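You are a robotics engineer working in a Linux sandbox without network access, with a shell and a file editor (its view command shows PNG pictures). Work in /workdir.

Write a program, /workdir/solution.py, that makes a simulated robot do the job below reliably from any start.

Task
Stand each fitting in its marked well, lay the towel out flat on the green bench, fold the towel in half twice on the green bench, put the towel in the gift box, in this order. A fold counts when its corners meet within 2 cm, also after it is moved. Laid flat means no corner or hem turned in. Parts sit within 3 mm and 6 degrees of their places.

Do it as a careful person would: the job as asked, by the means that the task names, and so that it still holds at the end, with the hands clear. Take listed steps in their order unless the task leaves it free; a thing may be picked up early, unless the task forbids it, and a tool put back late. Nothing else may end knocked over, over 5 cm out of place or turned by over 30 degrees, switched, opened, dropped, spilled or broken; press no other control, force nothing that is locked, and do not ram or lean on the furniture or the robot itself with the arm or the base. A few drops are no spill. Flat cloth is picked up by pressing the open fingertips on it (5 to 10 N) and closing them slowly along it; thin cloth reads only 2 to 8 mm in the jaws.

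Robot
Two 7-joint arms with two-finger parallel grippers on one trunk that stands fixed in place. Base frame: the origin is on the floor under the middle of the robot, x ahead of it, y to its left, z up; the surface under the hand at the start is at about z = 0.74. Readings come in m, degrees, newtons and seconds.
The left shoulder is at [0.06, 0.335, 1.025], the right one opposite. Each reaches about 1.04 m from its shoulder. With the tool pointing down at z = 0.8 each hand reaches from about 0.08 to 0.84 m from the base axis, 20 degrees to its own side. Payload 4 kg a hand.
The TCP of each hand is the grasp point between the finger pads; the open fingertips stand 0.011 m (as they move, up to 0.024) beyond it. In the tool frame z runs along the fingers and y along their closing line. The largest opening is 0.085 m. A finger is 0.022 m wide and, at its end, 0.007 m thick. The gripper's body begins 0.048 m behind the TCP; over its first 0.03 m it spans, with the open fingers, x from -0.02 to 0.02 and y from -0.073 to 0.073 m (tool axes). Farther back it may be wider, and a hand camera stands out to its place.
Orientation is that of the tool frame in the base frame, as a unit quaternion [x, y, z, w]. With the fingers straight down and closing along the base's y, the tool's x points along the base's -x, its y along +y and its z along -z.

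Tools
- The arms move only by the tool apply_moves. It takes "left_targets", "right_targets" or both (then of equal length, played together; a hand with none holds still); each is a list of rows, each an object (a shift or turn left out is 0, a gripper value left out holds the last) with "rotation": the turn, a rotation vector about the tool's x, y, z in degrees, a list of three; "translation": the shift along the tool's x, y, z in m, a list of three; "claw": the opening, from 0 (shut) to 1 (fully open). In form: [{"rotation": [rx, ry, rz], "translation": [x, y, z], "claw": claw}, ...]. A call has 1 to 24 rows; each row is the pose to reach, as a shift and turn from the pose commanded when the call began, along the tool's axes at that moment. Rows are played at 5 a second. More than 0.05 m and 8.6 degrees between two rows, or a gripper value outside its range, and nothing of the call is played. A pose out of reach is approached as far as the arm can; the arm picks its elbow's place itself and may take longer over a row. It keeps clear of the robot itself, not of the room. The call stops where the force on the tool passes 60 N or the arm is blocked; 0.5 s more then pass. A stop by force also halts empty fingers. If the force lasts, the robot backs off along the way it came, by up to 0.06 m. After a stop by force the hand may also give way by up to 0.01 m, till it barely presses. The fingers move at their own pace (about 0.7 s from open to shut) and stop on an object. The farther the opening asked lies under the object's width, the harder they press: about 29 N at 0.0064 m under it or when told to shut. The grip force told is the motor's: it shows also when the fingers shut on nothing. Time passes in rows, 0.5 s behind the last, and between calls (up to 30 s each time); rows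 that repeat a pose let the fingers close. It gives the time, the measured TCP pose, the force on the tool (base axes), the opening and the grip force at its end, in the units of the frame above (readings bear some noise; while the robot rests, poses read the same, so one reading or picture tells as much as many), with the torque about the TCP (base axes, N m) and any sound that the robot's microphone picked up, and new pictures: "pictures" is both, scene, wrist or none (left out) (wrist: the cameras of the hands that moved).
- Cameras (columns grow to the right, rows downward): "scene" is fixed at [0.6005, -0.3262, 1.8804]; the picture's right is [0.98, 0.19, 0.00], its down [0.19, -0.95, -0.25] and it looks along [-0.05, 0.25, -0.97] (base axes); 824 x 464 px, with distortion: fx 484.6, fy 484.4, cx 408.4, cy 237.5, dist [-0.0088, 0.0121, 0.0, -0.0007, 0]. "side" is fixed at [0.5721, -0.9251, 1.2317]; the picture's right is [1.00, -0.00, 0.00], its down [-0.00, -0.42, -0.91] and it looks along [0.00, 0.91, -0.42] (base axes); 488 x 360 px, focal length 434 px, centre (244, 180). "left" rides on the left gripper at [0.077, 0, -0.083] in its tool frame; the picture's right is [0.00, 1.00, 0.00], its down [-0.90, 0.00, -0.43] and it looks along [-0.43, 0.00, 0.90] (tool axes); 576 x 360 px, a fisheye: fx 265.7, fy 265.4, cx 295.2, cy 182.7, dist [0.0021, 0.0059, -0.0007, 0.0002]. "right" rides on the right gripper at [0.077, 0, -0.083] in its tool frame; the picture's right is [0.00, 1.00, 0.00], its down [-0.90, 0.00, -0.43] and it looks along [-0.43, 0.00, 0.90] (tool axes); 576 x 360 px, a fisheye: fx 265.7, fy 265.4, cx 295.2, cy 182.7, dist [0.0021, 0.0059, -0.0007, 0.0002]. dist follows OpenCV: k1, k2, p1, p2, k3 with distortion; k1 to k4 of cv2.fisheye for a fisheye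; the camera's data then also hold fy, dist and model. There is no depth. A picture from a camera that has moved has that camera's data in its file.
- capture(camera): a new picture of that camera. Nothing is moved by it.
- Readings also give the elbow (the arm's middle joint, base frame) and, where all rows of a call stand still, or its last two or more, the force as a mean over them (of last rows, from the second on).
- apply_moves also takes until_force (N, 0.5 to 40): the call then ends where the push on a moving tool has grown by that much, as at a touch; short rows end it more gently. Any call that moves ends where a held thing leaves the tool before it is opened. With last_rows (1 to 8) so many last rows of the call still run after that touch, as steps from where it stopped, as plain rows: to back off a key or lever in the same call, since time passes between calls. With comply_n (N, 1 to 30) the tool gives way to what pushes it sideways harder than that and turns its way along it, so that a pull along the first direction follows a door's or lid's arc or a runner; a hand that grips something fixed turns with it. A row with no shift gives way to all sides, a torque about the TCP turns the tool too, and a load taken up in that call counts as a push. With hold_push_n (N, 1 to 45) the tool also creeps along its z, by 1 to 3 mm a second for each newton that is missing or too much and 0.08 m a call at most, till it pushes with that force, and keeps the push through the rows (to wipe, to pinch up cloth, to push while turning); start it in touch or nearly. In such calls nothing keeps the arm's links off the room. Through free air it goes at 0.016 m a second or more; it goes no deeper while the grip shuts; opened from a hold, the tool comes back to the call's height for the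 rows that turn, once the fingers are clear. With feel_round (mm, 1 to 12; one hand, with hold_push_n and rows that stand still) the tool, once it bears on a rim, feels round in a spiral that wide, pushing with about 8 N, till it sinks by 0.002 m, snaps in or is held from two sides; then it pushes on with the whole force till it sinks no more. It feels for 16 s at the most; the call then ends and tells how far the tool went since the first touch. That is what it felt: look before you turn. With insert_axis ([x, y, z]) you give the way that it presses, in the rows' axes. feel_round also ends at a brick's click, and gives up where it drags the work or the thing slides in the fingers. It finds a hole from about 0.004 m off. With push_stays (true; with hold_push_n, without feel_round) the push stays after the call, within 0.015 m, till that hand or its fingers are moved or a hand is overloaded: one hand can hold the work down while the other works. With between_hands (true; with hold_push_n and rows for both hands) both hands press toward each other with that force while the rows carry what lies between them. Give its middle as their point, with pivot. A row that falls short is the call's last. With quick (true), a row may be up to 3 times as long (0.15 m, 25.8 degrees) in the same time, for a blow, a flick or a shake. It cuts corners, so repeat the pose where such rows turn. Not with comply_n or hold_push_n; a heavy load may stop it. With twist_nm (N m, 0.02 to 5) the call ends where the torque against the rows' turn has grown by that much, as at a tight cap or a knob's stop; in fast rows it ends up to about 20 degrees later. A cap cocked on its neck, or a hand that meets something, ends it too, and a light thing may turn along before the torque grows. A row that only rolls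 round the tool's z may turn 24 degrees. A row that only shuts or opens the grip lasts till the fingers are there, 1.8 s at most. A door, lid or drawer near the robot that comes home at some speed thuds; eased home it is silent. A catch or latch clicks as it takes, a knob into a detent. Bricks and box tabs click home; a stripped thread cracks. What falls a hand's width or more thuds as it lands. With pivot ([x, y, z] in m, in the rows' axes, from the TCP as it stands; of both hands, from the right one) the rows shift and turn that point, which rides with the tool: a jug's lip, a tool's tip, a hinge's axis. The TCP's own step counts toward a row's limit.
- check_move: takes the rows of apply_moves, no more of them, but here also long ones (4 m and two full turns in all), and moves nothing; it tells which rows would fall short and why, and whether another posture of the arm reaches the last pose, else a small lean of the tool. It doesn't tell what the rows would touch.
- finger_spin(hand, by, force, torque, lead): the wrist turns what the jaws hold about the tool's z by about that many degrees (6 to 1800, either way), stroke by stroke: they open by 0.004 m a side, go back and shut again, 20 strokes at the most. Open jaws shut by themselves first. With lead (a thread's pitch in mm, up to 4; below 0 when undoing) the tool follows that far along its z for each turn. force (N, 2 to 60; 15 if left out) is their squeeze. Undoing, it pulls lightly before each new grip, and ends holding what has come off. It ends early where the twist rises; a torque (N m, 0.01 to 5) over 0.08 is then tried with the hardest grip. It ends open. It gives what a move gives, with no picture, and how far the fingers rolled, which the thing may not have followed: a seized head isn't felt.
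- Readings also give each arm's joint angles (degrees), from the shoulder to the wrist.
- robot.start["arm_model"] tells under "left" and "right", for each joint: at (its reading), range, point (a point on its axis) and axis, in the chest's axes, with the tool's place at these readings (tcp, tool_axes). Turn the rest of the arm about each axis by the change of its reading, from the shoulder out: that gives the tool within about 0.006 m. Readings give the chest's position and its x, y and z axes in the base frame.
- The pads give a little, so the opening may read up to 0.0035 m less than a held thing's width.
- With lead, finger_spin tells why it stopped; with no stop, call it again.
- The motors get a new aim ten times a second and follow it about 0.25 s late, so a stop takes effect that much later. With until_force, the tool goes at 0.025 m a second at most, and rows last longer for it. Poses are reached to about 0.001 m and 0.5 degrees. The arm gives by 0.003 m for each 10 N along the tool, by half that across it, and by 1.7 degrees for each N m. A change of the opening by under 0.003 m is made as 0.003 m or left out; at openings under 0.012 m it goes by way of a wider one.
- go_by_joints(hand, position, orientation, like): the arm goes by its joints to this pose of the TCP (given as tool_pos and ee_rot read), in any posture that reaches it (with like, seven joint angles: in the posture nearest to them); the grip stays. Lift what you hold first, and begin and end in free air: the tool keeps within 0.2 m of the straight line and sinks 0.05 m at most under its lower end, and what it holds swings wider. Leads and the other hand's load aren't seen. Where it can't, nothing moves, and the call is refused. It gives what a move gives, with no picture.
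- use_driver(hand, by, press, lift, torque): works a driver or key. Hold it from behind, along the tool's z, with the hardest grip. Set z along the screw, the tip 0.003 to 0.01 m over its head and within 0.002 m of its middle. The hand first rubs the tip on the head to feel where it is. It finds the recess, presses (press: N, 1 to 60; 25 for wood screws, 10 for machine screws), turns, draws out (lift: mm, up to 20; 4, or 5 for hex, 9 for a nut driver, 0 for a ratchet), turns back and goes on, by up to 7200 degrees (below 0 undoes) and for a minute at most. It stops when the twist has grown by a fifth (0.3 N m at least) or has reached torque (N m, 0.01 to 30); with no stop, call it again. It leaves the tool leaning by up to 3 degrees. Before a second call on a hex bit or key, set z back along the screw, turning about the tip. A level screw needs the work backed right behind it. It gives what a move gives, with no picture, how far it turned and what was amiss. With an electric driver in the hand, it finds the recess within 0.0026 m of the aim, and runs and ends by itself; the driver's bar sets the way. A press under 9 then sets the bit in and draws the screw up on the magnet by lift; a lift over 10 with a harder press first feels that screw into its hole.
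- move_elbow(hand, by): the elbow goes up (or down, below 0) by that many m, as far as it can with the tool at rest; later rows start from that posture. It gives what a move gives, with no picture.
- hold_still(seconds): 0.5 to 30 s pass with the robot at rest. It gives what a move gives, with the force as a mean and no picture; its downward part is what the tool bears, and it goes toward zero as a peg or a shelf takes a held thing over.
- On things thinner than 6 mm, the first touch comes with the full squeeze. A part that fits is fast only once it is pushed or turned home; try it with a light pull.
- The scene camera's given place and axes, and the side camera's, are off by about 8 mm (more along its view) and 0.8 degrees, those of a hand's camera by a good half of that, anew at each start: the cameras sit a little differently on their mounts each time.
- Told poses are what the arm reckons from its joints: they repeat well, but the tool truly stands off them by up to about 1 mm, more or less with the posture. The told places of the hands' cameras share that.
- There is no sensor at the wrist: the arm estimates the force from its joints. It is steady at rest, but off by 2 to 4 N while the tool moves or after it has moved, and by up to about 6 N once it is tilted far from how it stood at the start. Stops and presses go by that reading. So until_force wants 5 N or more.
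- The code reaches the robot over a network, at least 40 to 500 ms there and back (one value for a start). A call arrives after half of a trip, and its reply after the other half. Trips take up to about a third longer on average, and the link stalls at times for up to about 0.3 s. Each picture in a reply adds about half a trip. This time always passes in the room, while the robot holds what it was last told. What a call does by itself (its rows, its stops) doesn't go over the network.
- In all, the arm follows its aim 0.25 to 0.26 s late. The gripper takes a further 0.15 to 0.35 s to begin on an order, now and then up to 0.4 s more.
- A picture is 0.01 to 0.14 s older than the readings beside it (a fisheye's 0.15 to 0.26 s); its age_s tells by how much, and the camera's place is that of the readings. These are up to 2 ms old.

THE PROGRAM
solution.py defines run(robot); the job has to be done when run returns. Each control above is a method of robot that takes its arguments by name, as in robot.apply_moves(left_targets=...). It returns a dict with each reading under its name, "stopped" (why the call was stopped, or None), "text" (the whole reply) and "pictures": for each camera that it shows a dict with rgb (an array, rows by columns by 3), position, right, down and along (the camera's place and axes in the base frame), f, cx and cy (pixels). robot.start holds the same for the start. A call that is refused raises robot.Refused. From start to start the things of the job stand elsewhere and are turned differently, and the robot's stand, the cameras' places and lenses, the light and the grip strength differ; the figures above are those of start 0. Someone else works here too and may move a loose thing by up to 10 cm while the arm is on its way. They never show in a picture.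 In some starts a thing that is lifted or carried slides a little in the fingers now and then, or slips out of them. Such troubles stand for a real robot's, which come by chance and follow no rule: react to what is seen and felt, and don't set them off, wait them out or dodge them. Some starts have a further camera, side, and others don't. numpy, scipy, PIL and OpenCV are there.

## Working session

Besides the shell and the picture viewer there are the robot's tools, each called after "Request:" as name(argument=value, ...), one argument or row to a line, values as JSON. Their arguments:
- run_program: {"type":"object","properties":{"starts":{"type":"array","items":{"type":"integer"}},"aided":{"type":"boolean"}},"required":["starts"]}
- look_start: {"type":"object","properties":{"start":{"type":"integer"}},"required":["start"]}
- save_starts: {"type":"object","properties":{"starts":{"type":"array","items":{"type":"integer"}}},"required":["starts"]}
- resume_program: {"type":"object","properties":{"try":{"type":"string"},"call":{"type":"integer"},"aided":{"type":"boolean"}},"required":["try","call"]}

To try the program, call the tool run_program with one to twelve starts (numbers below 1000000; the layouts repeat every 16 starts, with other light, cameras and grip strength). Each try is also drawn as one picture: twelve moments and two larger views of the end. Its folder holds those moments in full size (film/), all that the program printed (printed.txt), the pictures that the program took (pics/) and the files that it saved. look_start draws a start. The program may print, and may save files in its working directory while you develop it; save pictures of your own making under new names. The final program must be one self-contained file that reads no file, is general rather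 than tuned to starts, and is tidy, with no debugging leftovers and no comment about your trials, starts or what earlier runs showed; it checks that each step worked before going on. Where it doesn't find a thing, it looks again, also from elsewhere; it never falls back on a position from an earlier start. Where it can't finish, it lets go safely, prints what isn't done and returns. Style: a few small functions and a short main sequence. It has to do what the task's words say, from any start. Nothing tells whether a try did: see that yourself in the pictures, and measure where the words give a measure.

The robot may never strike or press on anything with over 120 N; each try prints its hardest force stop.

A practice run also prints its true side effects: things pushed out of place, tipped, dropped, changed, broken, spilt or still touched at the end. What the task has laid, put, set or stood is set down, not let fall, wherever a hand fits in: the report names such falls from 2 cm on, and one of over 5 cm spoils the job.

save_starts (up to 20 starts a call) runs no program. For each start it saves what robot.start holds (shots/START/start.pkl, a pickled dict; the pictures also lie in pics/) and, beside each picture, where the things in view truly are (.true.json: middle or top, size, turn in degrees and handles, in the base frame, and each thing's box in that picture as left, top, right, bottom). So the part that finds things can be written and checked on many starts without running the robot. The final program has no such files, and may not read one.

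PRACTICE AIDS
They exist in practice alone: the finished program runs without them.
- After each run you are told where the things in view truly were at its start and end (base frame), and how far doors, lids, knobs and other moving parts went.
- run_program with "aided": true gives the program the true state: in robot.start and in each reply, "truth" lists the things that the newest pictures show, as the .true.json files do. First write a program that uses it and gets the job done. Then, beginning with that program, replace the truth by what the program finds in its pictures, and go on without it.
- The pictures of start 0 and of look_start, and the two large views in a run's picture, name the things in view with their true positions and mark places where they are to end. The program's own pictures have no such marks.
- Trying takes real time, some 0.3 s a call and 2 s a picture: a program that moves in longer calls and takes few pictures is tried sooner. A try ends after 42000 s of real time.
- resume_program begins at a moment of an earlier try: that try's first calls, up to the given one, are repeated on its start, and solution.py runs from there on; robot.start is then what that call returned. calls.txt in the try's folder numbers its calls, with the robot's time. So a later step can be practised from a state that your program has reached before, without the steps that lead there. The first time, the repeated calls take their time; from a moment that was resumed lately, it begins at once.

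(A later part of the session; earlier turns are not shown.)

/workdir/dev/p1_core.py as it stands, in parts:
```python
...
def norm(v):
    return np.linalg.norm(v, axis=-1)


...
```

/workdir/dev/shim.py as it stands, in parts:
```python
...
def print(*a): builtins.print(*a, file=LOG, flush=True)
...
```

```bash
cd /workdir; cat dev/mock.py; cat /tmp/t9.py; cat dev/off.py; cat /tmp/k3.py; cat /tmp/g1.py; ls runs | tail -15
```

```text
exec(open('/workdir/dev/off.py').read())
VERB="V" in sys.argv
class Mock:
    class Refused(Exception): pass
    def __init__(s,cx,cy,st=0):
        s.start=pickle.load(open(f'/workdir/shots/{st}/start.pkl','rb')); s.arms={h:Arm(s.start,h) for h in HANDS}
        s.q={h:np.radians(s.start[h+'_joint angles']) for h in HANDS}; s.w={h:OPEN for h in HANDS}; s.t=0; s.worst=(9,''); s.n=0
        s.bench=np.array([[cx-.3,cy-.465],[cx+.3,cy+.465]]); s.box=np.array([cx-.14,cy-.215,0])
        for a in s.arms.values(): a.walls=s.bench[1]
    def reply(s):
        r={'stopped':None,'pictures':{}}
        for h in HANDS:
            p,R,_,_=s.arms[h].forward(s.q[h]); r[h+'_tool_pos']=p; r[h+'_ee_rot']=Rotation.from_matrix(R).as_quat(); r[h+'_width']=max(s.w[h],.008); r[h+'_joint angles']=np.degrees(s.q[h])
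        return r
    def who(s):
        fr=sys._getframe(2); w=[]
        while fr: w.append(fr.f_code.co_name); fr=fr.f_back
        return '<'.join([x for x in w if x not in('move','stay','carry','<module>')][:2])
    def apply_moves(s,**kw):
        hs=[h for h in HANDS if h+'_targets' in kw]; o={h:s.arms[h].forward(s.q[h])[:2] for h in hs}; least=9; jump=0
        for i in range(len(kw[hs[0]+'_targets'])):
            for h in hs:
                r=kw[h+'_targets'][i]; p=o[h][0]+o[h][1]@r['translation']; R=o[h][1]@Rotation.from_rotvec(r['rotation'],degrees=True).as_matrix()
                if 'until_force' in kw: p[2]=max(p[2],.765)
                a=Rotation.from_matrix(R*[1,-1,-1]).as_euler('ZYX',degrees=True)*[1,-1,1]
                q=s.arms[h].solve(s.q[h],np.r_[p,a]); assert q is not None
                jump=max(jump,np.abs(q-s.q[h]).max()); s.q[h]=q; s.w[h]=r.get('claw',s.w[h]/OPEN)*OPEN
            least=min(least,*[s.arms[h].slack(s.q[h],s.arms[OTHER[h]].balls(s.q[OTHER[h]])) for h in hs]); s.t+=.2
        s.t+=.6; s.worst=min(s.worst,(least,s.who()))
        if VERB or least<0.01 or jump>.6: builtins.print('   ',s.who(),'%.3f jump%.0f'%(least,np.degrees(jump)),*[(h[0],np.degrees(s.q[h]).round().astype(int).tolist()) for h in hs])
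        return s.reply()
    def move_elbow(s,hand,by):
        a=s.arms[hand]; p,R,_,_=a.forward(s.q[hand]); pose=np.r_[p,Rotation.from_matrix(R*[1,-1,-1]).as_euler('ZYX',degrees=True)*[1,-1,1]]
        for e in np.linspace(s.q[hand][2],0,6):
            q=a.solve(s.q[hand],pose,e)
            if q is not None: s.q[hand]=q
        s.t+=2; return s.reply()
    def go_by_joints(s,hand,like,**kw):
        d=np.abs(np.radians(like)-s.q[hand]).max(); s.q[hand]=np.radians(like); s.t+=2+2*d
        if VERB: builtins.print('    JOINTS',hand,np.round(like))
        return s.reply()
import builtins
def snap(rig): pass
def mockrig(cx,cy):
    m=Mock(cx,cy); rig=Rig(m); rig.note(m.reply())
    for a in rig.arms.values(): a.walls=m.bench[1]
    rig.move({"left": pose_at((0.5, 0.22), 1.05, 0, 25), "right": pose_at((0.5, -0.18), 1.05, 0, 25)}, OPEN)
    for h in HANDS: rig.park(h)
    class V: pass
    def look(h):
        v=V(); p=rig.pose(h); v.position=p[:3]+axes_of(p)@CAMERA; return v
    rig.look=look
    return m,rig,Site(m.bench,m.box)
BENCHES=[(.485,.02),(.485,.12),(.56,.07),(.635,.02),(.635,.12)]
__name__='x'
exec(open('/tmp/t8.py').read())
CUT=1e9; SLOP=.03; OP1=.04; SHIFT=.008
Fake.middle=property(lambda s:s.grid.xy[s.mask].mean(0)); Fake.hem=lambda s,*a:1; Fake.hidden=property(lambda s:np.zeros(len(s.line),bool))
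follow_box=lambda rig,site,n:(rig.park('left'),rig.look_at('right',site.box[:2],.36))
for cx,cy in [BENCHES[int(k)] for k in sys.argv[1]]:
    m,rig,site=mockrig(cx,cy); builtins.print(cx,cy); B=m.bench
    if 'h' in sys.argv[2]:
      for Ls in ([.15,.3,.36,.43],[.25,.43],[.43]):
        st={'k':0,'up':'left'}
        def hanging_tips(v,u):
            up='left' if rig.tip('left')[2]>rig.tip('right')[2] else 'right'
            if up!=st['up']: st['k']+=1; st['up']=up
            return [(v.position,rig.tip(up)+(.01,-.02,-Ls[st['k']]-.02))]
        NEXT=lambda:Fake(rect(site.middle+(.05,0),.15,.15,20),B)
        stage('heap%s'%Ls,lambda:spread_heap(rig,site,survey_towel(rig,site),0,False))
    if 'e' in sys.argv[2]:
      for sg in (1,-1):
        g=site.middle+(.13,-.01); NEXT=lambda:Fake([g+(0,-.23*sg),g+(0,.23*sg),g+(-.21,.085*sg)][::sg],B)
        stage('W',lambda:(lambda o:spread_by_edge(rig,site,o,open_edge(o,[])))(survey_towel(rig,site)))
      for ang in (-15,15):
        NEXT=lambda:Fake(rect(site.middle,.27,.4,ang),B)
        stage('edge',lambda:(lambda o:spread_by_edge(rig,site,o,open_edge(o,[.5+ang*.01])))(survey_towel(rig,site)))
    if 'f' in sys.argv[2]:
      for dx in (-.025,0,.015,.035):
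        NEXT=lambda:Fake(rect(site.middle+(dx,0),.27,.4,dx*200),B)
        stage('fold1',lambda:fold_lengthwise(rig,site,survey_towel(rig,site)))
        NEXT=lambda:Fake(rect(site.middle+(dx+.067,0),.135,.4,3),B)
        stage('fold2',lambda:fold_across(rig,site,survey_towel(rig,site)))
        NEXT=lambda:Fake(rect(site.middle+(dx+.067,-.1),.135,.2,5),B)
        stage('box',lambda:(lambda o:(box_towel(rig,site,o),square_up(rig,site.box,Fake(rect(site.box[:2]+(0,.04),.2,.135,0),B)),rig.park('right')))(survey_towel(rig,site)))
      NEXT=lambda:Fake(rect(site.box[:2]+(0,.04),.2,.135,5),B)
      stage('fetch',lambda:(survey_towel(rig,site),fetch_towel(rig,site)))
    if 'u' in sys.argv[2]:
      rig.park('left')
      for p,w in ((np.array((cx+.2,cy-.05)),20),(np.array((cx+.2,cy-.3)),180),(np.array((cx+.05,cy-.38)),-100),(np.array((cx+.05,cy)),130)):
        stage('upright',lambda:set_upright(rig,'right','plug',p,w))
        for i in (0,3):
            h,ps=plan_carry(rig,site,'plug',p,wells_of(site.box)[i]); builtins.print('     ',h,'%.3f'%rig.arms[h].rehearse(ps)[0],ps[-1][3:5].round(),len(ps))
import json, glob, pickle, sys, os, time
for f in sorted(glob.glob('/workdir/dev/p[0-9]_*.py')): exec(compile(open(f).read(), f, 'exec'))
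np.set_printoptions(precision=4, suppress=True, linewidth=200)
def load(f, fix=np.zeros(6)):
    p = json.load(open(f[:-4] + '.json')); p['rgb'] = cv2.imread(f)[:, :, ::-1].copy(); p['position'] = np.array(p['position'])
    Rc = np.array([p['right'], p['down'], p['along']]).T
    s, c = np.sin(np.radians(25.45)), np.cos(np.radians(25.45))
    M = np.array([[0, 1, 0], [-c, 0, -s], [-s, 0, c]]).T
    R = Rc @ M.T; a = Rotation.from_matrix(R * [1, -1, -1]).as_euler('ZYX', degrees=True)
    return View('left' if 'left' in f else 'right', p, np.r_[p['position'] - R @ CAMERA, a[0], -a[1], a[2]], fix)
def truth(st):
    T = {}
    for c in ('scene', 'left', 'right', 'side'):
        try: ts = json.load(open(f'/workdir/shots/{st%16}/pics/000_{c}.true.json'))['things']
        except FileNotFoundError: continue
        for t in ts:
            k = t['name'] + ('_top' if 'top' in t else ''); p = tuple(t.get('centre', t.get('top'))[:2])
            if p not in T.setdefault(k, []): T[k].append(p)
    return {k: np.array(v) for k, v in T.items()}
def up(img): return np.ascontiguousarray(np.clip(img, 0, 255).astype(np.uint8)[::-1, ::-1, ::-1])
import sys,re,numpy as np,os
def T(l): return np.array([float(x) for x in re.findall(r'-?\d*\.\d+|-?\d+\.',l.split(']]')[0])]).reshape(4,3)
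rows=[]
for d in sys.argv[1:]:
    last=None; on=False
    for l in open(d+'/log.txt'):
        if l.startswith('      T'):
            last=T(l)
            if on and rec: rec[-1][1]=last
        elif l.startswith('STATE flat'): on=True; rec=[]; f=last
        elif l.startswith('STATE fold1') and on:
            on=False; g=last
            near=np.argsort(f[:,0])[:2]; far=np.argsort(f[:,0])[2:]
            two,three=near[np.argsort(f[near,1])]; b,t=far[np.argsort(f[far,1])]
            P=[r for r in rec if 'pinch<scoop' in r[0]]; C=[r for r in rec if 'carry<fold_over' in r[0]]; F=[r for r in rec if 'fold_over<' in r[0]]
            def hand(r,h):
                m=re.search(r' %s (\S+) (\S+) (\S+) h(\S+) t(\S+) r(\S+) w(\S+) F(\S+)'%h,r[0]); return np.array([float(x) for x in m.groups()[:7]]),m[8]
            for h,top,bot,sg in (('R',two,b,-1),('L',three,t,1)):
                p0=hand([r for r in P if ' %s '%h in r[0] and '!' in r[0]][-1],h)[0]; p1,F1=hand(P[-2],h); p2=hand(P[-1],h)[0]; p3=hand(C[-1],h)[0]
                s=P[-1][1]; c=C[-1][1]
                rows.append((h,p2[6],'%s %s w%3.1f/%3.1f t%3.0f Fz%3s z0 %2.0f | edge-hand %3.0f | scoop corner d(%3.0f,%3.0f) z%2.0f | set: c-hand(%3.0f,%3.0f) z%2.0f bot d(%3.0f,%3.0f)| final c-hand x%3.0f in%3.0f z%2.0f | hand-bot0 %3.0f | bot d(%3.0f,%3.0f) over %3.0f out %3.0f'%(
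                  d[-11:-8]+d[-3:],h,p2[6],p3[6],p0[4],F1.split(',')[-1],(p0[2]-.74)*1e3,(f[top,0]-p0[0])*1e3,(s-f)[top,0]*1e3,-sg*(s-f)[top,1]*1e3,(s[top,2]-.74)*1e3,
                  (c[top,0]-p3[0])*1e3,sg*(c[top,1]-p3[1])*1e3,(c[top,2]-.74)*1e3,*((c-f)[bot,:2]*1e3),(g[top,0]-p3[0])*1e3,(sg*(f[top,1]-p0[1])-sg*(g[top,1]-p3[1]))*1e3,(g[top,2]-.74)*1e3,(p3[0]-f[bot,0])*1e3,*((g-f)[bot,:2]*1e3),(g[top,0]-g[bot,0])*1e3,sg*(g[top,1]-g[bot,1])*1e3)))
        elif on and re.match(r'\d+ ',l): rec.append([l,last])
for r in sorted(rows): print(r[2])
import sys,re,numpy as np
def T(l): return np.array([float(x) for x in re.findall(r'-?\d*\.\d+|-?\d+\.',l.split(']]')[0])]).reshape(4,3)
for d in sys.argv[1:]:
    last=None; st={}
    for l in open(d+'/log.txt'):
        if l.startswith('      T'): last=T(l)
        if l.startswith('STATE'): st[l.split()[1]]=last
        if l.startswith('LAID'): st['laid']=last
        if l.startswith('MARK'): st[l.split()[1]]=last
        if l.startswith('RESULT'): st['end']=last
    if 'fold1' not in st: continue
    f=st['flat']; near=np.argsort(f[:,0])[:2]; far=np.argsort(f[:,0])[2:]
    two,three=near[np.argsort(f[near,1])]; b,t=far[np.argsort(f[far,1])]
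    print(d, 'flat len near %.0f far %.0f wid r %.0f l %.0f'%tuple(1e3*np.linalg.norm(f[i,:2]-f[j,:2]) for i,j in ((two,three),(b,t),(two,b),(three,t))), 'skew %.0f %.0f'%((f[two,1]-f[b,1])*1e3,(f[three,1]-f[t,1])*1e3))
    g=st['fold1']
    print('    f1 over r %3.0f l %3.0f  out r %3.0f l %3.0f'%((g[two,0]-g[b,0])*1e3,(g[three,0]-g[t,0])*1e3,-(g[two,1]-g[b,1])*1e3,(g[three,1]-g[t,1])*1e3),' z',((g[[b,two,three,t],2]-.74)*1e3).round(), 'moved',((g-f)[[b,t],:2]*1e3).round().tolist())
    for k in st:
        if k in ('fit','flat','fold1'): continue
        c=st[k][[b,two,three,t]]*1e3; lat,ln=(c[:,0],-c[:,1]) if k=='fold2' else (-c[:,1],-c[:,0])
        D=np.linalg.norm(c[:,None,:2]-c[:,:2],axis=-1).max()
        print('    %-6s lat %s  len %s  z %s max %2.0f'%(k,' '.join('%3.0f'%v for v in lat[1:]-lat[0]),' '.join('%3.0f'%v for v in ln[1:]-ln[0]),' '.join('%2.0f'%v for v in c[:,2]-c[:,2].min()),D))
025_start72
026_start72
027_start72
028_start74
028_start75
028_start76
028_start77
028_start78
028_start79
028_start80
028_start81
028_start82
028_start83
028_start84
028_start85
```

```bash
cd /workdir; python3 /tmp/k3.py runs/02[2-8]_start* 2>&1 | tail -60; python3 /tmp/g1.py runs/028_start* | tail -70
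```

```text
Traceback (most recent call last):
  File "/tmp/k3.py", line 19, in <module>
    p0=hand([r for r in P if ' %s '%h in r[0] and '!' in r[0]][-1],h)[0]; p1,F1=hand(P[-2],h); p2=hand(P[-1],h)[0]; p3=hand(C[-1],h)[0]
            ~~~~~~~~~~~~~~~~~~~~~~~~~~~~~~~~~~~~~~~~~~~~~~~~~~^^^^
IndexError: list index out of range
runs/028_start75 flat len near 386 far 396 wid r 272 l 275 skew 7 -3
    f1 over r -13 l   2  out r   3 l -13  z [ 4.  9. 10.  3.] moved [[3.0, 0.0], [-4.0, 2.0]]
    fold2  lat -13 -10  -9  len   2   9  -7  z  0  5 14 18 max 16
    laid   lat -13 -10   3  len   8  17   0  z  0  5 10 16 max 21
    end    lat -13 -10   1  len   5   5   1  z  0  3  9 30 max 15
runs/028_start76 flat len near 396 far 391 wid r 273 l 272 skew -6 -1
    f1 over r   8 l  10  out r  -4 l  -8  z [ 3. 15. 16.  3.] moved [[0.0, -2.0], [-5.0, 1.0]]
    fold2  lat   9   3  -5  len  -4   6 -10  z  0  5 10 18 max 18
    laid   lat   6   1   4  len   2  14  -5  z  0  5  8 19 max 19
    end    lat   7   0   2  len  -1   4  -4  z  0  5  8 32 max  9
runs/028_start79 flat len near 390 far 396 wid r 272 l 274 skew 18 12
    f1 over r -13 l   7  out r  -1 l -25  z [ 3. 12.  9.  3.] moved [[7.0, 1.0], [5.0, -1.0]]
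    fold2  lat -13   0  -8  len  -1  -2   1  z  0  7 11 27 max 13
    laid   lat  -9   7   3  len   2   6  12  z  0  6  7 14 max 16
    end    lat -10   3  -1  len   4  10  14  z  0  6  3  6 max 14
runs/028_start81 flat len near 398 far 391 wid r 268 l 276 skew 5 12
    f1 over r  -1 l   5  out r  -6 l -10  z [ 7. 14. 16.  3.] moved [[7.0, 1.0], [-2.0, 0.0]]
    fold2  lat  -1  -1 -10  len  -5  -4  -9  z  0  5 11 22 max 13
    laid   lat   1   3   2  len  -1   1  -2  z  0  5 11 20 max  3
    end    lat   2   3   2  len  -2   0  -2  z  0  5 11 20 max  3
runs/028_start83 flat len near 397 far 385 wid r 269 l 268 skew -9 3
    f1 over r  15 l   7  out r -16 l -14  z [ 3. 14. 11.  3.] moved [[8.0, -4.0], [-1.0, 3.0]]
    fold2  lat  16  21  19  len -16 -13 -17  z  0  3  8 19 max 25
    laid   lat  17  18  24  len   3  14   4  z  0  0  5 13 max 24
    end    lat  17  19  26  len  -1   1   1  z  0  0  5 28 max 26
runs/028_start85 flat len near 397 far 394 wid r 270 l 277 skew -6 -3
    f1 over r   3 l   8  out r  -3 l -12  z [ 6. 12. 11.  3.] moved [[3.0, 0.0], [-5.0, 1.0]]
    fold2  lat   2   1 -19  len  -2   2 -30  z  0  6 12 23 max 38
    laid   lat   0   4 -13  len   1  10 -16  z  0  6  9 29 max 31
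    end    lat  -1   2 -15  len   0   3 -18  z  0  6 10 40 max 27
```

```bash
cd /workdir; ls runs | sed 's/_start.*//' | uniq -c | tail -12; python3 /tmp/k3.py runs/02[0-2]_start* runs/028_start7[5689] runs/028_start8[135] 2>&1 | tail -70
```

```text
     12 015
      1 018
      1 019
      1 020
     12 021
     12 022
      1 023
      1 024
      1 025
      1 026
      1 027
     12 028
022t68 L w2.8/2.4 t-20 Fz  6 z0 27 | edge-hand -12 | scoop corner d( 15, 19) z21 | set: c-hand(-20, 36) z42 bot d( -2,  0)| final c-hand x -0 in  5 z18 | hand-bot0 -46 | bot d(-16,  3) over -30 out -15
028t75 L w3.2/2.9 t 10 Fz  9 z0 26 | edge-hand -13 | scoop corner d( 35, 17) z46 | set: c-hand(  1, 27) z54 bot d( -4,  1)| final c-hand x 37 in -2 z10 | hand-bot0 -39 | bot d( -4,  2) over   2 out -13
022t65 L w3.9/3.7 t-20 Fz  4 z0 27 | edge-hand  -3 | scoop corner d(  9, 11) z 8 | set: c-hand( 27, 51) z23 bot d( -8, -4)| final c-hand x 31 in  6 z 9 | hand-bot0 -55 | bot d( -6, -4) over -18 out -13
028t79 L w4.0/3.6 t  0 Fz  7 z0 25 | edge-hand  -8 | scoop corner d( 22, 19) z29 | set: c-hand(  7, 34) z41 bot d(  4, -1)| final c-hand x 59 in 19 z 9 | hand-bot0 -47 | bot d(  5, -1) over   7 out -25
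028t85 L w4.0/4.0 t 10 Fz  8 z0 25 | edge-hand -14 | scoop corner d(  8, 17) z 5 | set: c-hand(-17, 35) z15 bot d( -4,  1)| final c-hand x 45 in  1 z11 | hand-bot0 -42 | bot d( -5,  1) over   8 out -12
021t52 L w4.3/4.3 t -0 Fz  7 z0 24 | edge-hand -14 | scoop corner d(  7, 15) z10 | set: c-hand(-20, 38) z16 bot d( -4,  0)| final c-hand x 44 in  0 z12 | hand-bot0 -44 | bot d( -4,  0) over   4 out  -9
022t66 L w4.3/4.3 t 10 Fz  5 z0 26 | edge-hand -14 | scoop corner d(  9, 15) z 8 | set: c-hand(-21, 31) z14 bot d( -4,  1)| final c-hand x 43 in -1 z16 | hand-bot0 -44 | bot d( -4,  1) over   3 out  -7
022t69 L w4.4/4.0 t-20 Fz  7 z0 27 | edge-hand -10 | scoop corner d(  6, 16) z 8 | set: c-hand(-18, 41) z16 bot d( -5,  1)| final c-hand x 51 in 11 z18 | hand-bot0 -46 | bot d( -4, -3) over   9 out -12
022t70 L w4.4/4.4 t  0 Fz  8 z0 25 | edge-hand -10 | scoop corner d(  8, 15) z23 | set: c-hand(-20, 34) z27 bot d(  2, -2)| final c-hand x 50 in 10 z10 | hand-bot0 -47 | bot d(  2, -6) over   1 out -11
022t71 L w4.4/4.4 t  0 Fz  7 z0 27 | edge-hand -15 | scoop corner d( 10, 17) z 3 | set: c-hand( -9, 48) z20 bot d(  2,  1)| final c-hand x 51 in  4 z14 | hand-bot0 -44 | bot d(  2,  1) over   5 out  -8
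022t72 L w4.4/4.4 t 10 Fz  8 z0 26 | edge-hand -15 | scoop corner d(  8, 21) z 6 | set: c-hand(-21, 31) z15 bot d(  0,  0)| final c-hand x 46 in  2 z13 | hand-bot0 -45 | bot d(  0,  0) over   1 out  -9
022t73 L w4.4/4.4 t -0 Fz  8 z0 25 | edge-hand -13 | scoop corner d(  7, 18) z11 | set: c-hand(-21, 35) z17 bot d(  0, -1)| final c-hand x 47 in  2 z11 | hand-bot0 -50 | bot d(  0, -1) over  -3 out  -7
028t76 L w4.4/4.4 t -0 Fz  7 z0 25 | edge-hand -14 | scoop corner d(  9, 13) z11 | set: c-hand(-15, 40) z19 bot d( -4,  2)| final c-hand x 44 in  2 z16 | hand-bot0 -39 | bot d( -5,  1) over  10 out  -8
022t63 L w4.5/4.5 t  0 Fz  9 z0 25 | edge-hand -16 | scoop corner d(  8, 17) z 5 | set: c-hand(-22, 38) z15 bot d( -1,  0)| final c-hand x 41 in -2 z15 | hand-bot0 -45 | bot d( -1,  0) over  -3 out  -1
021t57 L w4.8/4.8 t  0 Fz  8 z0 25 | edge-hand -13 | scoop corner d( 10, 17) z32 | set: c-hand(-19, 35) z42 bot d( -4,  1)| final c-hand x 50 in  1 z 8 | hand-bot0 -50 | bot d( -4,  1) over   4 out -13
021t61 L w4.9/4.9 t  0 Fz  8 z0 24 | edge-hand -11 | scoop corner d(  6, 15) z 8 | set: c-hand(-17, 37) z15 bot d(  1, -1)| final c-hand x 48 in  2 z13 | hand-bot0 -46 | bot d(  1, -1) over   1 out -13
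022t67 L w5.3/5.3 t 10 Fz  9 z0 26 | edge-hand -16 | scoop corner d( 10, 14) z 7 | set: c-hand(-15, 38) z16 bot d(  1,  0)| final c-hand x 47 in  0 z15 | hand-bot0 -45 | bot d(  1,  0) over   1 out  -9
028t83 L w5.5/5.3 t 10 Fz  6 z0 26 | edge-hand -12 | scoop corner d( 12, 11) z21 | set: c-hand(-14, 40) z23 bot d( -1,  3)| final c-hand x 47 in  6 z11 | hand-bot0 -41 | bot d( -1,  3) over   7 out -14
021t60 L w5.6/5.6 t  0 Fz  4 z0 26 | edge-hand -15 | scoop corner d(  7, 18) z 6 | set: c-hand(-15, 45) z19 bot d( -1,  2)| final c-hand x 50 in  2 z 9 | hand-bot0 -45 | bot d( -1,  2) over   6 out -10
021t62 L w5.6/5.6 t -0 Fz  6 z0 24 | edge-hand -13 | scoop corner d( 12,  9) z13 | set: c-hand(-12, 45) z19 bot d( -4,  0)| final c-hand x 47 in  5 z15 | hand-bot0 -46 | bot d( -4,  0) over   5 out -11
021t53 L w5.9/5.9 t  0 Fz  8 z0 24 | edge-hand -14 | scoop corner d(  6, 22) z 8 | set: c-hand(-24, 31) z14 bot d( -2,  0)| final c-hand x 54 in 13 z15 | hand-bot0 -44 | bot d(  0, -6) over  10 out -18
021t55 L w6.0/5.6 t  0 Fz  6 z0 26 | edge-hand -14 | scoop corner d(  7, 20) z 7 | set: c-hand(-19, 36) z15 bot d( -3,  0)| final c-hand x 47 in  5 z14 | hand-bot0 -44 | bot d( -3,  0) over   6 out -15
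028t81 L w6.4/6.4 t -0 Fz  6 z0 24 | edge-hand -12 | scoop corner d(  9, 15) z 5 | set: c-hand(-15, 40) z15 bot d( -2,  0)| final c-hand x 48 in  6 z16 | hand-bot0 -45 | bot d( -2,  0) over   5 out -10
022t64 L w6.7/4.3 t 10 Fz  6 z0 26 | edge-hand -12 | scoop corner d( 21, 20) z32 | set: c-hand(-14, 29) z29 bot d( -5,  2)| final c-hand x 52 in  2 z 9 | hand-bot0 -48 | bot d( -5,  2) over   9 out -11
022t68 L w6.8/6.4 t -0 Fz  7 z0 24 | edge-hand  -7 | scoop corner d(  5, 17) z 4 | set: c-hand(-17, 42) z14 bot d( -4,  2)| final c-hand x 48 in  4 z19 | hand-bot0 -53 | bot d( -4,  2) over  -1 out  -5
028t75 R w2.9/2.9 t -0 Fz  8 z0 25 | edge-hand -12 | scoop corner d( 15, 10) z12 | set: c-hand( 15, 47) z21 bot d(  2,  0)| final c-hand x 19 in  3 z 9 | hand-bot0 -29 | bot d(  3,  0) over -13 out   3
021t53 R w3.6/3.1 t  0 Fz  6 z0 25 | edge-hand -12 | scoop corner d(  4, 16) z 4 | set: c-hand(-20, 40) z14 bot d(  3,  2)| final c-hand x 42 in -3 z12 | hand-bot0 -45 | bot d(  3, -2) over  -6 out  11
028t79 R w3.6/3.6 t  0 Fz  8 z0 24 | edge-hand -15 | scoop corner d( 24,  9) z33 | set: c-hand( 22, 34) z26 bot d(  6,  0)| final c-hand x 27 in  1 z12 | hand-bot0 -33 | bot d(  7,  1) over -13 out  -1
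022t65 R w3.7/3.7 t-10 Fz 10 z0 25 | edge-hand -12 | scoop corner d(  7, 20) z27 | set: c-hand(-22, 22) z30 bot d( -3, -3)| final c-hand x 37 in -2 z15 | hand-bot0 -31 | bot d( -3, -3) over   9 out -15
028t83 R w4.1/4.1 t -0 Fz 10 z0 27 | edge-hand -13 | scoop corner d(  7, 20) z 3 | set: c-hand(  2, 48) z14 bot d( 10, -3)| final c-hand x 56 in  9 z14 | hand-bot0 -33 | bot d(  8, -4) over  15 out -16
021t62 R w4.3/4.0 t-10 Fz  6 z0 26 | edge-hand -12 | scoop corner d(  7, 17) z 4 | set: c-hand(-20, 32) z14 bot d(  4,  1)| final c-hand x 42 in  3 z19 | hand-bot0 -44 | bot d(  4,  1) over  -6 out   5
022t66 R w4.3/4.3 t  0 Fz  7 z0 24 | edge-hand -10 | scoop corner d( 11,  7) z18 | set: c-hand(-10, 46) z23 bot d(  8,  0)| final c-hand x 44 in  4 z12 | hand-bot0 -35 | bot d(  8,  0) over   1 out  -0
022t67 R w4.3/4.0 t -0 Fz  7 z0 26 | edge-hand -11 | scoop corner d( 18,  7) z21 | set: c-hand( -6, 47) z27 bot d(  3, -4)| final c-hand x 43 in  7 z12 | hand-bot0 -33 | bot d(  3, -4) over   7 out  -4
022t68 R w4.4/4.4 t  0 Fz  6 z0 24 | edge-hand -10 | scoop corner d(  8, 12) z15 | set: c-hand(-11, 45) z25 bot d(  3,  1)| final c-hand x 48 in  8 z14 | hand-bot0 -35 | bot d(  4,  3) over   9 out   1
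022t70 R w4.4/4.4 t -0 Fz  7 z0 24 | edge-hand -12 | scoop corner d( 10, 22) z30 | set: c-hand( 12, 37) z47 bot d(  4, -1)| final c-hand x 39 in -0 z 8 | hand-bot0 -35 | bot d(  6, -4) over  -2 out   2
022t72 R w4.4/4.4 t  0 Fz  7 z0 26 | edge-hand -11 | scoop corner d( 20,  4) z19 | set: c-hand( -0, 50) z27 bot d( 13,  2)| final c-hand x 47 in  5 z13 | hand-bot0 -34 | bot d( 14,  1) over  -1 out   2
022t73 R w4.4/4.4 t-10 Fz  7 z0 26 | edge-hand -12 | scoop corner d( 24,  4) z20 | set: c-hand( -1, 46) z28 bot d( 10,  2)| final c-hand x 49 in  7 z12 | hand-bot0 -37 | bot d( 10,  2) over   2 out  -3
028t76 R w4.4/4.4 t-10 Fz  6 z0 25 | edge-hand -11 | scoop corner d( 16,  7) z21 | set: c-hand(-11, 41) z25 bot d(  0, -1)| final c-hand x 43 in  5 z15 | hand-bot0 -35 | bot d(  0, -2) over   8 out  -4
022t63 R w4.5/4.0 t-10 Fz  7 z0 25 | edge-hand -10 | scoop corner d( 24,  7) z20 | set: c-hand(  0, 43) z25 bot d(  4, -1)| final c-hand x 49 in 11 z13 | hand-bot0 -39 | bot d(  4, -2) over   6 out  -4
021t57 R w4.8/4.8 t -0 Fz  8 z0 24 | edge-hand -14 | scoop corner d(  6, 11) z 8 | set: c-hand(-17, 46) z16 bot d(  6, -1)| final c-hand x 40 in  1 z10 | hand-bot0 -40 | bot d(  6, -1) over  -6 out   9
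022t71 R w4.8/4.4 t-20 Fz  9 z0 27 | edge-hand -13 | scoop corner d( 20,  7) z18 | set: c-hand( -7, 39) z19 bot d(  7,  0)| final c-hand x 47 in  8 z13 | hand-bot0 -35 | bot d(  7, -1) over   5 out  -3
021t61 R w4.9/4.9 t  0 Fz  8 z0 25 | edge-hand -15 | scoop corner d(  8,  9) z11 | set: c-hand(-16, 51) z18 bot d(  3, -1)| final c-hand x 36 in -3 z15 | hand-bot0 -45 | bot d(  1, -1) over -10 out  11
028t85 R w5.0/5.0 t  0 Fz  6 z0 24 | edge-hand -11 | scoop corner d( 20,  7) z20 | set: c-hand( -2, 48) z26 bot d(  3,  1)| final c-hand x 40 in  6 z12 | hand-bot0 -34 | bot d(  3,  0) over   3 out  -3
021t52 R w5.5/5.3 t -0 Fz  9 z0 25 | edge-hand -11 | scoop corner d( 18, 18) z24 | set: c-hand(  6, 37) z41 bot d(  2,  1)| final c-hand x 32 in  5 z13 | hand-bot0 -44 | bot d(  3,  1) over -15 out   6
021t55 R w5.6/5.6 t-20 Fz  6 z0 27 | edge-hand -13 | scoop corner d( 18,  6) z19 | set: c-hand( -4, 43) z25 bot d(  4, -2)| final c-hand x 39 in  4 z14 | hand-bot0 -43 | bot d(  4, -2) over  -8 out   7
021t60 R w6.0/6.0 t-10 Fz  7 z0 26 | edge-hand  -9 | scoop corner d( 12,  9) z15 | set: c-hand( -9, 44) z21 bot d(  2,  0)| final c-hand x 42 in  7 z19 | hand-bot0 -50 | bot d(  2,  0) over -10 out  -2
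022t64 R w6.1/6.1 t  0 Fz  6 z0 24 | edge-hand -10 | scoop corner d(  4, 14) z 3 | set: c-hand(-20, 42) z15 bot d( 10,  2)| final c-hand x 43 in  3 z21 | hand-bot0 -34 | bot d( 10,  3) over  -1 out   7
028t81 R w6.1/6.1 t-10 Fz  6 z0 26 | edge-hand -12 | scoop corner d( 16,  8) z21 | set: c-hand( -8, 44) z26 bot d(  7,  1)| final c-hand x 40 in  6 z14 | hand-bot0 -34 | bot d(  7,  1) over  -1 out  -6
022t69 R w6.7/6.1 t -0 Fz  6 z0 24 | edge-hand -13 | scoop corner d(  8, 20) z17 | set: c-hand(-19, 30) z14 bot d(  5,  1)| final c-hand x 44 in -4 z12 | hand-bot0 -35 | bot d(  7, -3) over   2 out   3
022t68 R w6.8/6.4 t  0 Fz  6 z0 24 | edge-hand -16 | scoop corner d(  9,  8) z16 | set: c-hand(-22, 44) z23 bot d(  6,  0)| final c-hand x 40 in  1 z13 | hand-bot0 -32 | bot d(  7,  0) over   1 out   3
```

```bash
cd /workdir; cat dev/fl.sh; bash dev/fl.sh runs/028_start* 2>&1 | cut -c1-200 | head -150
```

```text
#!/bin/bash
for d in "$@"; do echo -n "== ${d##*start}: "; cat $d/log.txt | awk '/^[0-9]+ [0-9]+s/{if ($2 !~ /^0s/) {t=$2; sub(/\(.*/,"",t)}} /OUTLINE area/{printf "%s A%.2f ", t, $3} /^SPAN/{printf "S%.2f ", $2} /^EDGE /{printf "E%s(%.2f) ", substr($2,1,1), $3} /^TIP/{printf "tip "} /^CORNER/{printf "c "} /MISHAP/{printf "[%s] ", substr($0,8,28)} /^STATE/{printf "<%s %s> ", $2, $3} /^RESULT|^FAILED/{printf "%s ", $0} END{print t}'; done
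== 74: <fit 97> 183s A0.23 tip S0.16 S0.27 S0.37 S0.30 372s A0.35 tip S0.40 S0.37 481s A0.52 EF(0.39) c c [the pinch took no cloth] 520s A0.52 tip S0.38 S0.36 621s A0.53 EF(0.39) c tip 687s A0.55 tip 
== 75: [that isn't the plug] [that isn't the plug] <fit 109> 234s A0.22 tip S0.45 314s A0.34 tip S0.43 S0.38 427s A0.53 EF(0.36) c tip 493s A0.85 EF(0.34) c c 556s A0.99 <flat 255> 604s A0.51 <fold1 2
== 76: [that isn't the plug] [that isn't the plug] <fit 109> 222s A0.19 tip S0.18 S0.20 S0.22 S0.38 444s A0.47 EF(0.37) c tip 500s A0.81 EF(0.38) c tip 562s A0.84 ET(0.30) c c 618s A0.93 EF(0.39) c c 
== 77: [the plug didn't get into its] [that isn't the plug] [the strainer didn't get into] [the strainer didn't get into] <fit 169> 335s A0.19 tip S0.27 S0.25 S0.24 S0.29 550s A0.37 tip S0.43 S0.38 67
== 78: 209s
== 79: [that isn't the plug] [that isn't the plug] <fit 116> 237s A0.20 tip S0.22 S0.40 S0.38 409s A0.54 EF(0.39) tip c 473s A0.56 tip S0.32 S0.30 S0.37 640s A0.55 EF(0.33) c c 704s A0.99 <flat 355> 7
== 80: <fit 99> 215s A0.19 tip S0.28 S0.32 [the towel left a hand] 350s A0.20 tip S0.16 S0.24 S0.36 S0.35 569s A0.48 EF(0.35) c c 638s A0.54 tip S0.34 S0.29 S0.39 809s A0.56 EF(0.38) c tip 876s A0.91 
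== 81: [the hook wasn't picked up] <fit 134> 260s A0.19 tip S0.20 S0.25 S0.38 S0.37 446s A0.49 tip S0.43 S0.38 553s A0.36 tip S0.43 S0.36 679s A0.54 EF(0.39) tip c 743s A0.60 tip S0.37 S0.37 852s A0.3
== 82: <fit 104> 231s A0.20 tip S0.21 S0.39 S0.35 424s A0.57 EF(0.39) c c [the towel left a hand] 478s A0.18 tip S0.21 S0.27 S0.37 [the hanging corner wasn't ca] 695s A0.21 tip S0.16 S0.36 S0.38 [the 
== 83: <fit 103> 222s A0.18 tip S0.18 S0.21 S0.43 388s A0.56 tip S0.30 S0.35 521s A0.56 EF(0.38) c tip 584s A0.82 ET(0.33) c c 647s A0.77 EF(0.36) c c 710s A0.90 ET(0.40) c c 768s A0.97 <flat 371> 814
== 84: [the plug didn't get into its] [that isn't the plug] <fit 128> 248s A0.20 tip S0.40 S0.36 359s A0.42 EF(0.34) c c 414s A0.68 tip S0.41 493s A0.38 tip S0.37 S0.39 611s A0.43 EF(0.34) c tip 666s 
== 85: <fit 104> 213s A0.22 tip S0.43 287s A0.29 tip S0.35 S0.36 398s A0.58 EF(0.38) c tip 460s A0.89 ET(0.39) c c 519s A0.99 <flat 248> 566s A0.50 <fold1 267> 600s A0.27 <fold2 282> 650s A0.27 671s A
```

```bash
cd /workdir; time python3 /tmp/k6.py fold1 runs/021_start* runs/022_start* runs/028_start7[569] runs/028_start8[135] 2>&1 | tail -50
```

```text
021_start52 fold1 true 10 seen  8 est  9 terr  2
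021_start53 fold1 true 13 seen 16 est  3 terr  1
021_start53 fold1 true 21 seen 19 est 21 terr  1
021_start55 fold1 true 11 seen 11 est 12 terr  4
021_start55 fold1 true 16 seen 15 est 18 terr  3
021_start57 fold1 true 11 seen 13 est  3 terr  2
021_start57 fold1 true 14 seen 12 est 15 terr 12
021_start60 fold1 true 10 seen  6 est  6 terr  5
021_start60 fold1 true 12 seen 11 est 15 terr  1
021_start61 fold1 true 15 seen 17 est 19 terr  4
021_start61 fold1 true 13 seen 10 est  9 terr  2
021_start62 fold1 true  8 seen 13 est  4 terr  3
021_start62 fold1 true 12 seen 12 est 14 terr  2
022_start63 fold1 true  7 seen 11 est  1 terr  4
022_start63 fold1 true  3 seen  6 est  3 terr  2
022_start64 fold1 true  7 seen 16 est  1 terr  5
022_start64 fold1 true 14 seen 14 est 16 terr  1
022_start65 fold1 true 17 seen 14 est 16 terr  3
022_start65 fold1 true 22 seen 19 est 15 terr  1
022_start66 fold1 true  1 seen  7 est  4 terr  3
022_start66 fold1 true  8 seen  9 est  5 terr  3
022_start67 fold1 true  8 seen 12 est  4 terr  3
022_start67 fold1 true  9 seen  8 est  9 terr  3
022_start68 fold1 true  9 seen 14 est  2 terr  2
022_start68 fold1 true 34 seen 28 est 29 terr  5
022_start68 fold1 true  3 seen  9 est  4 terr  1
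022_start68 fold1 true  5 seen  5 est  3 terr  3
022_start69 fold1 true  4 seen  9 est  3 terr  1
022_start69 fold1 true 15 seen 14 est 17 terr  6
022_start70 fold1 true  3 seen  5 est  5 terr  2
022_start70 fold1 true 11 seen  8 est  8 terr  3
022_start71 fold1 true  6 seen  8 est  2 terr  2
022_start71 fold1 true  9 seen 11 est  4 terr  1
022_start72 fold1 true  2 seen  5 est  1 terr  4
022_start72 fold1 true  9 seen  7 est  9 terr  2
022_start73 fold1 true  4 seen  7 est  2 terr  5
022_start73 fold1 true  8 seen  3 est  4 terr  4
028_start75 fold1 true 13 seen 13 est 17 terr  2
028_start75 fold1 true 13 seen 11 est  9 terr  3
028_start76 fold1 true  9 seen 14 est  3 terr  1
028_start76 fold1 true 13 seen 16 est  3 terr  2
028_start79 fold1 true 13 seen 11 est 12 terr  4
028_start79 fold1 true 26 seen 24 est 26 terr  1
028_start81 fold1 true  6 seen  3 est  3 terr  3
028_start81 fold1 true 11 seen 12 est 17 terr  2
028_start83 fold1 true 22 seen 23 est 27 terr  4
028_start83 fold1 true 16 seen 15 est 16 terr  4
028_start85 fold1 true  4 seen  6 est  2 terr  4
028_start85 fold1 true 14 seen 15 est 18 terr  2
terr med 2.7 >5: 4/50; spread err mean -2.2 sd 5.2
real	0m7.696s
user	0m7.229s
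sys	0m0.737s
```

View /tmp/a.png

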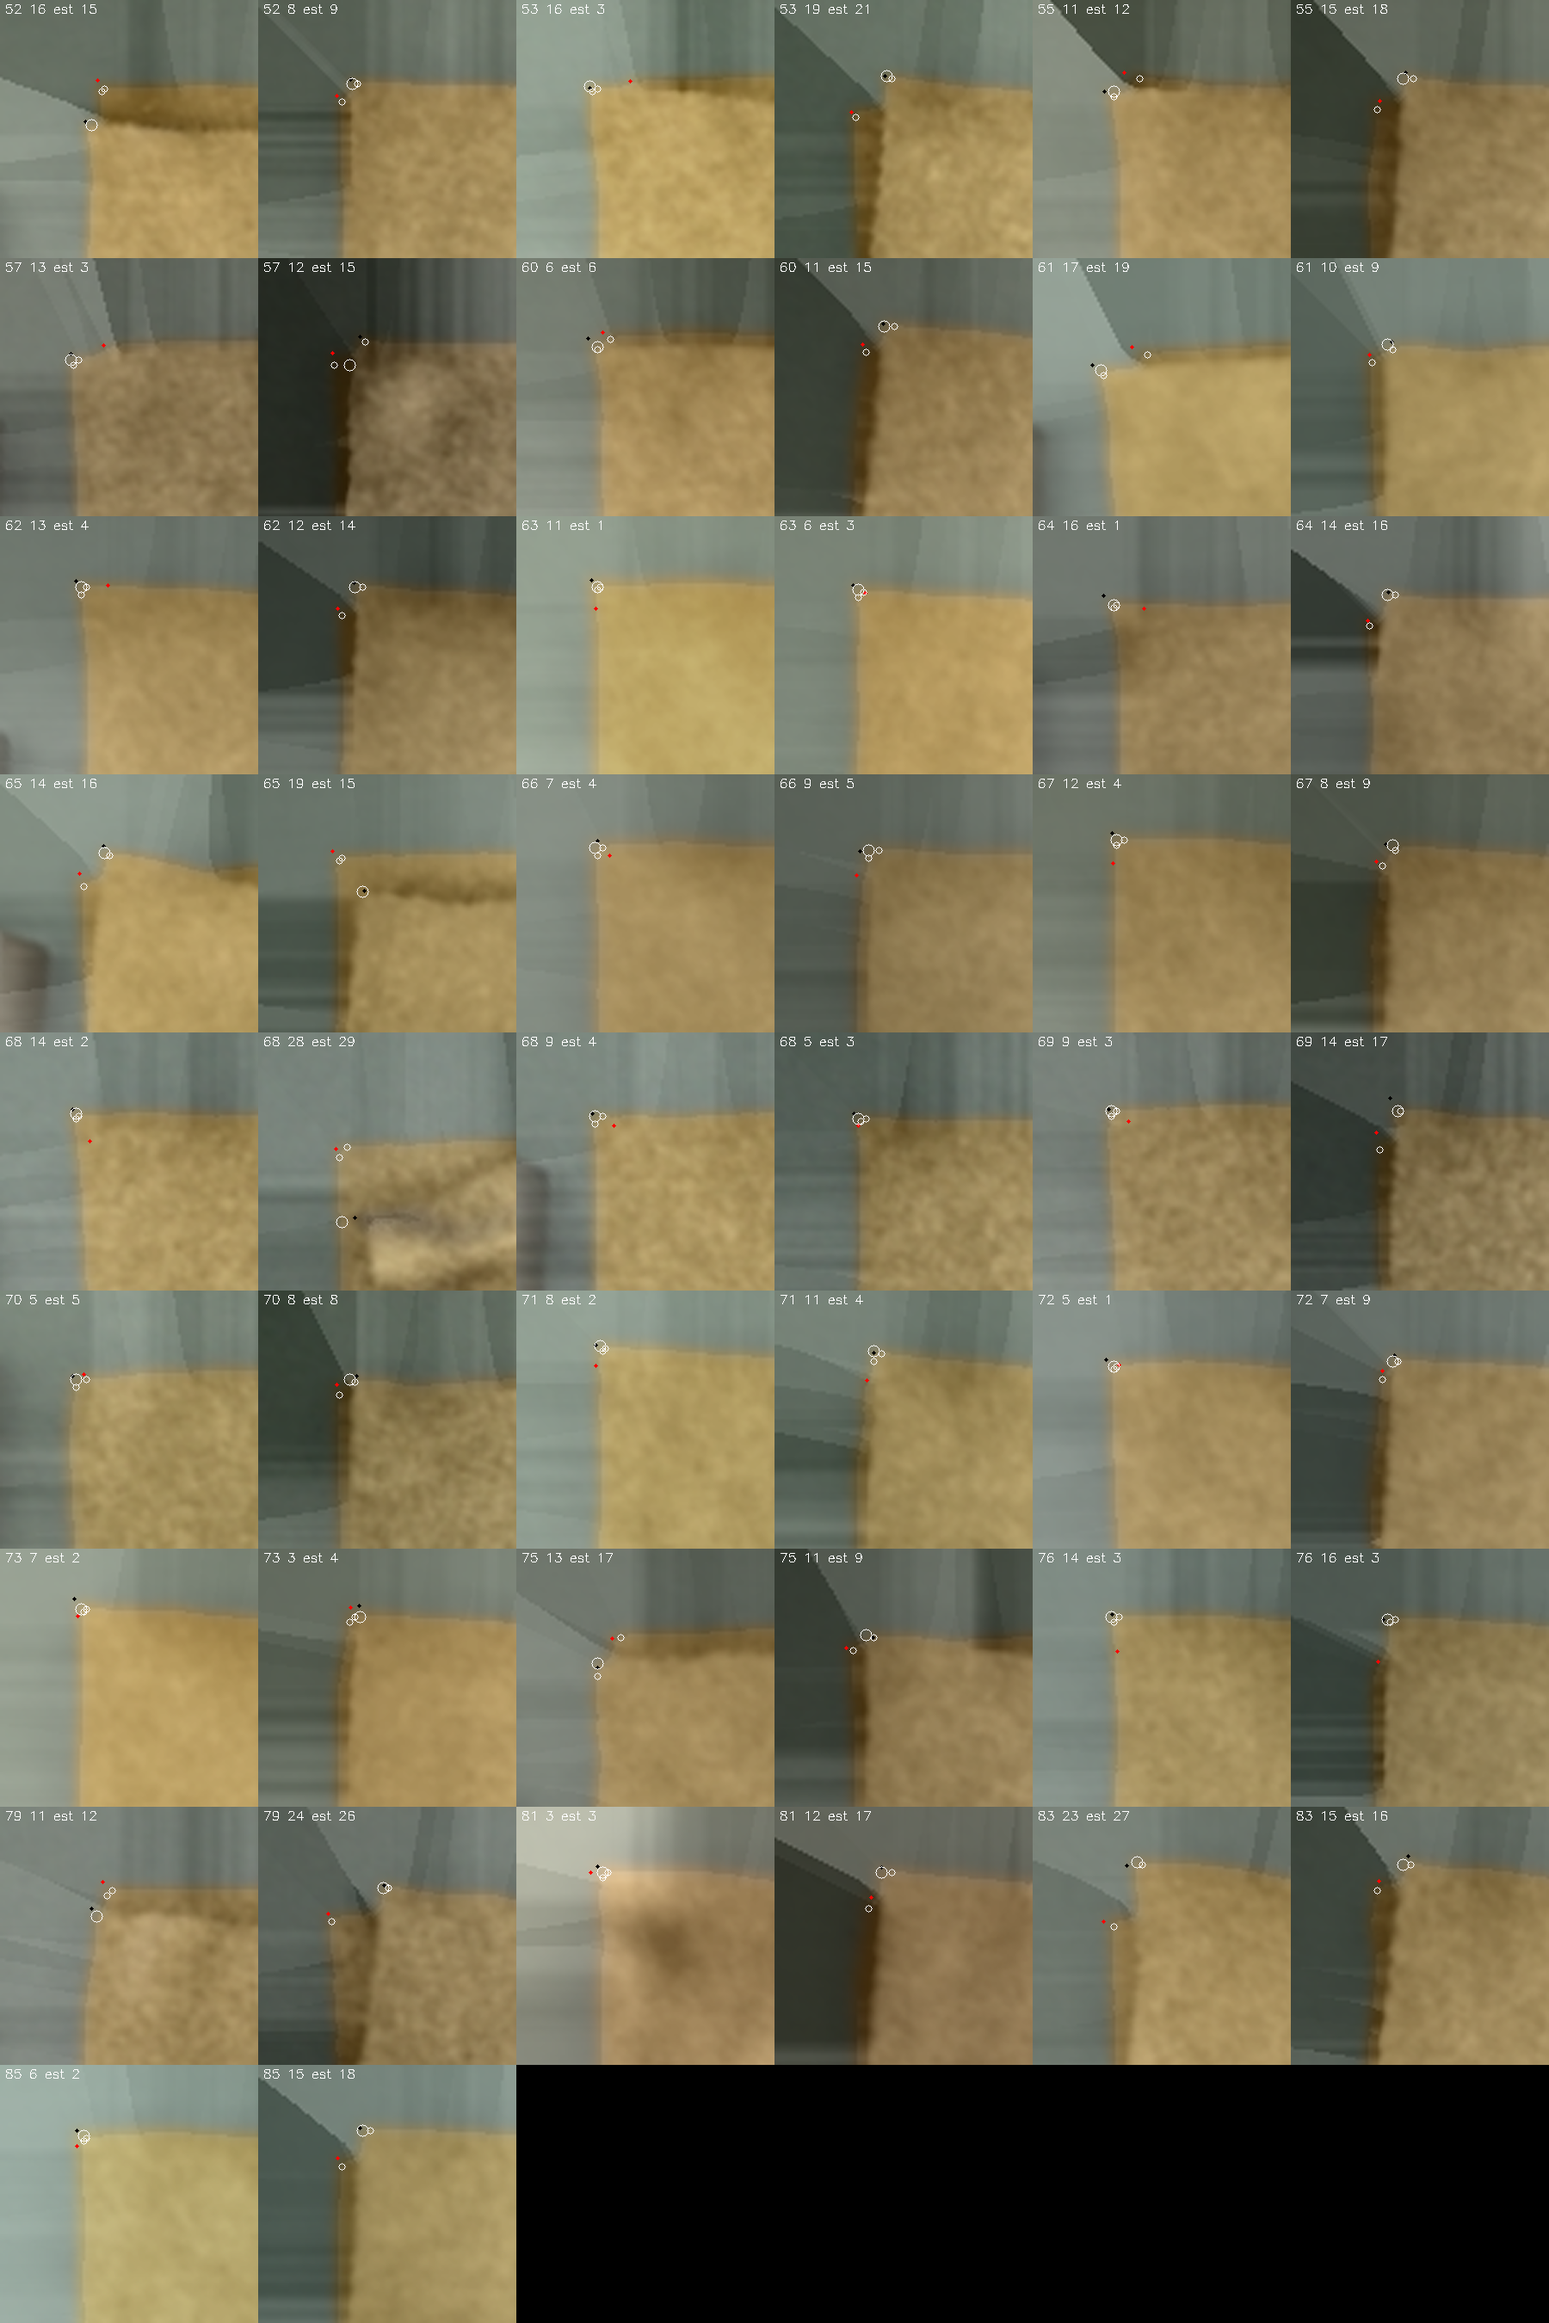

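```bash
cd /workdir; cat > /tmp/m1.py <<'E'
import sys,re,numpy as np
def T(l): return np.array([float(x) for x in re.findall(r'-?\d*\.\d+|-?\d+\.',l.split(']]')[0])]).reshape(4,3)
sp=lambda c:1e3*np.linalg.norm(c[:,None,:2]-c[:,:2],axis=-1).max()
rows=[]
for d in sys.argv[1:]:
    last=None; e='-'; cur=None
    for l in open(d+'/log.txt'):
        if l.startswith('      T'): last=T(l)
        if l.startswith('EDGE'): e=l.split()[1][0]
        if l.startswith('TIP') and 0: e='h'
        if l.startswith('STATE flat'): f=last; near=np.argsort(f[:,0])[:2]; far=np.argsort(f[:,0])[2:]; two,three=near[np.argsort(f[near,1])]; b,t=far[np.argsort(f[far,1])]
        if l.startswith('STATE fold1'): cur=[e,d[-11:],'R %2.0f L %2.0f'%(sp(last[[b,two]]),sp(last[[t,three]]))]; rows.append(cur)
        if l.startswith('STATE fold2'): cur.append('f2 %2.0f'%sp(last))
        if l.startswith('RESULT') and cur: cur.append('end %2.0f'%sp(last))
for r in sorted(rows): print(*r)
E
python3 /tmp/m1.py runs/021_start* runs/022_start* runs/028_start*
```

```text
F 021_start52 R 16 L 10 f2 18 end 24
F 021_start53 R 13 L 21 f2 21 end 19
F 021_start57 R 11 L 14 f2 16 end 20
F 021_start61 R 15 L 13 f2 23 end 17
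F 022_start64 R  7 L 14 f2 14 end 13
F 022_start65 R 17 L 22 f2 26 end 26
F 022_start68 R  3 L  5 f2 14 end 19
F 022_start68 R  9 L 34 f2 28 end 17
F 022_start69 R  4 L 15 f2 17 end 14
F 022_start70 R  3 L 11 f2 13 end 15
F 028_start75 R 13 L 13 f2 16 end 15
F 028_start79 R 13 L 26 f2 13 end 14
T 021_start55 R 11 L 16 f2 16 end 22
T 021_start60 R 10 L 12 f2 22 end 29
T 021_start62 R  8 L 12 f2 12 end  9
T 022_start63 R  7 L  3 f2 20 end 22
T 022_start66 R  1 L  8 f2 11 end 12
T 022_start67 R  8 L  9 f2 22 end 18
T 022_start71 R  6 L  9 f2 25 end 15
T 022_start72 R  2 L  9 f2 26 end 17
T 022_start73 R  4 L  8 f2 29 end 24
T 028_start76 R  9 L 13 f2 18 end  9
T 028_start81 R  6 L 11 f2 13 end  3
T 028_start83 R 22 L 16 f2 25 end 26
T 028_start85 R  4 L 14 f2 38 end 27
```

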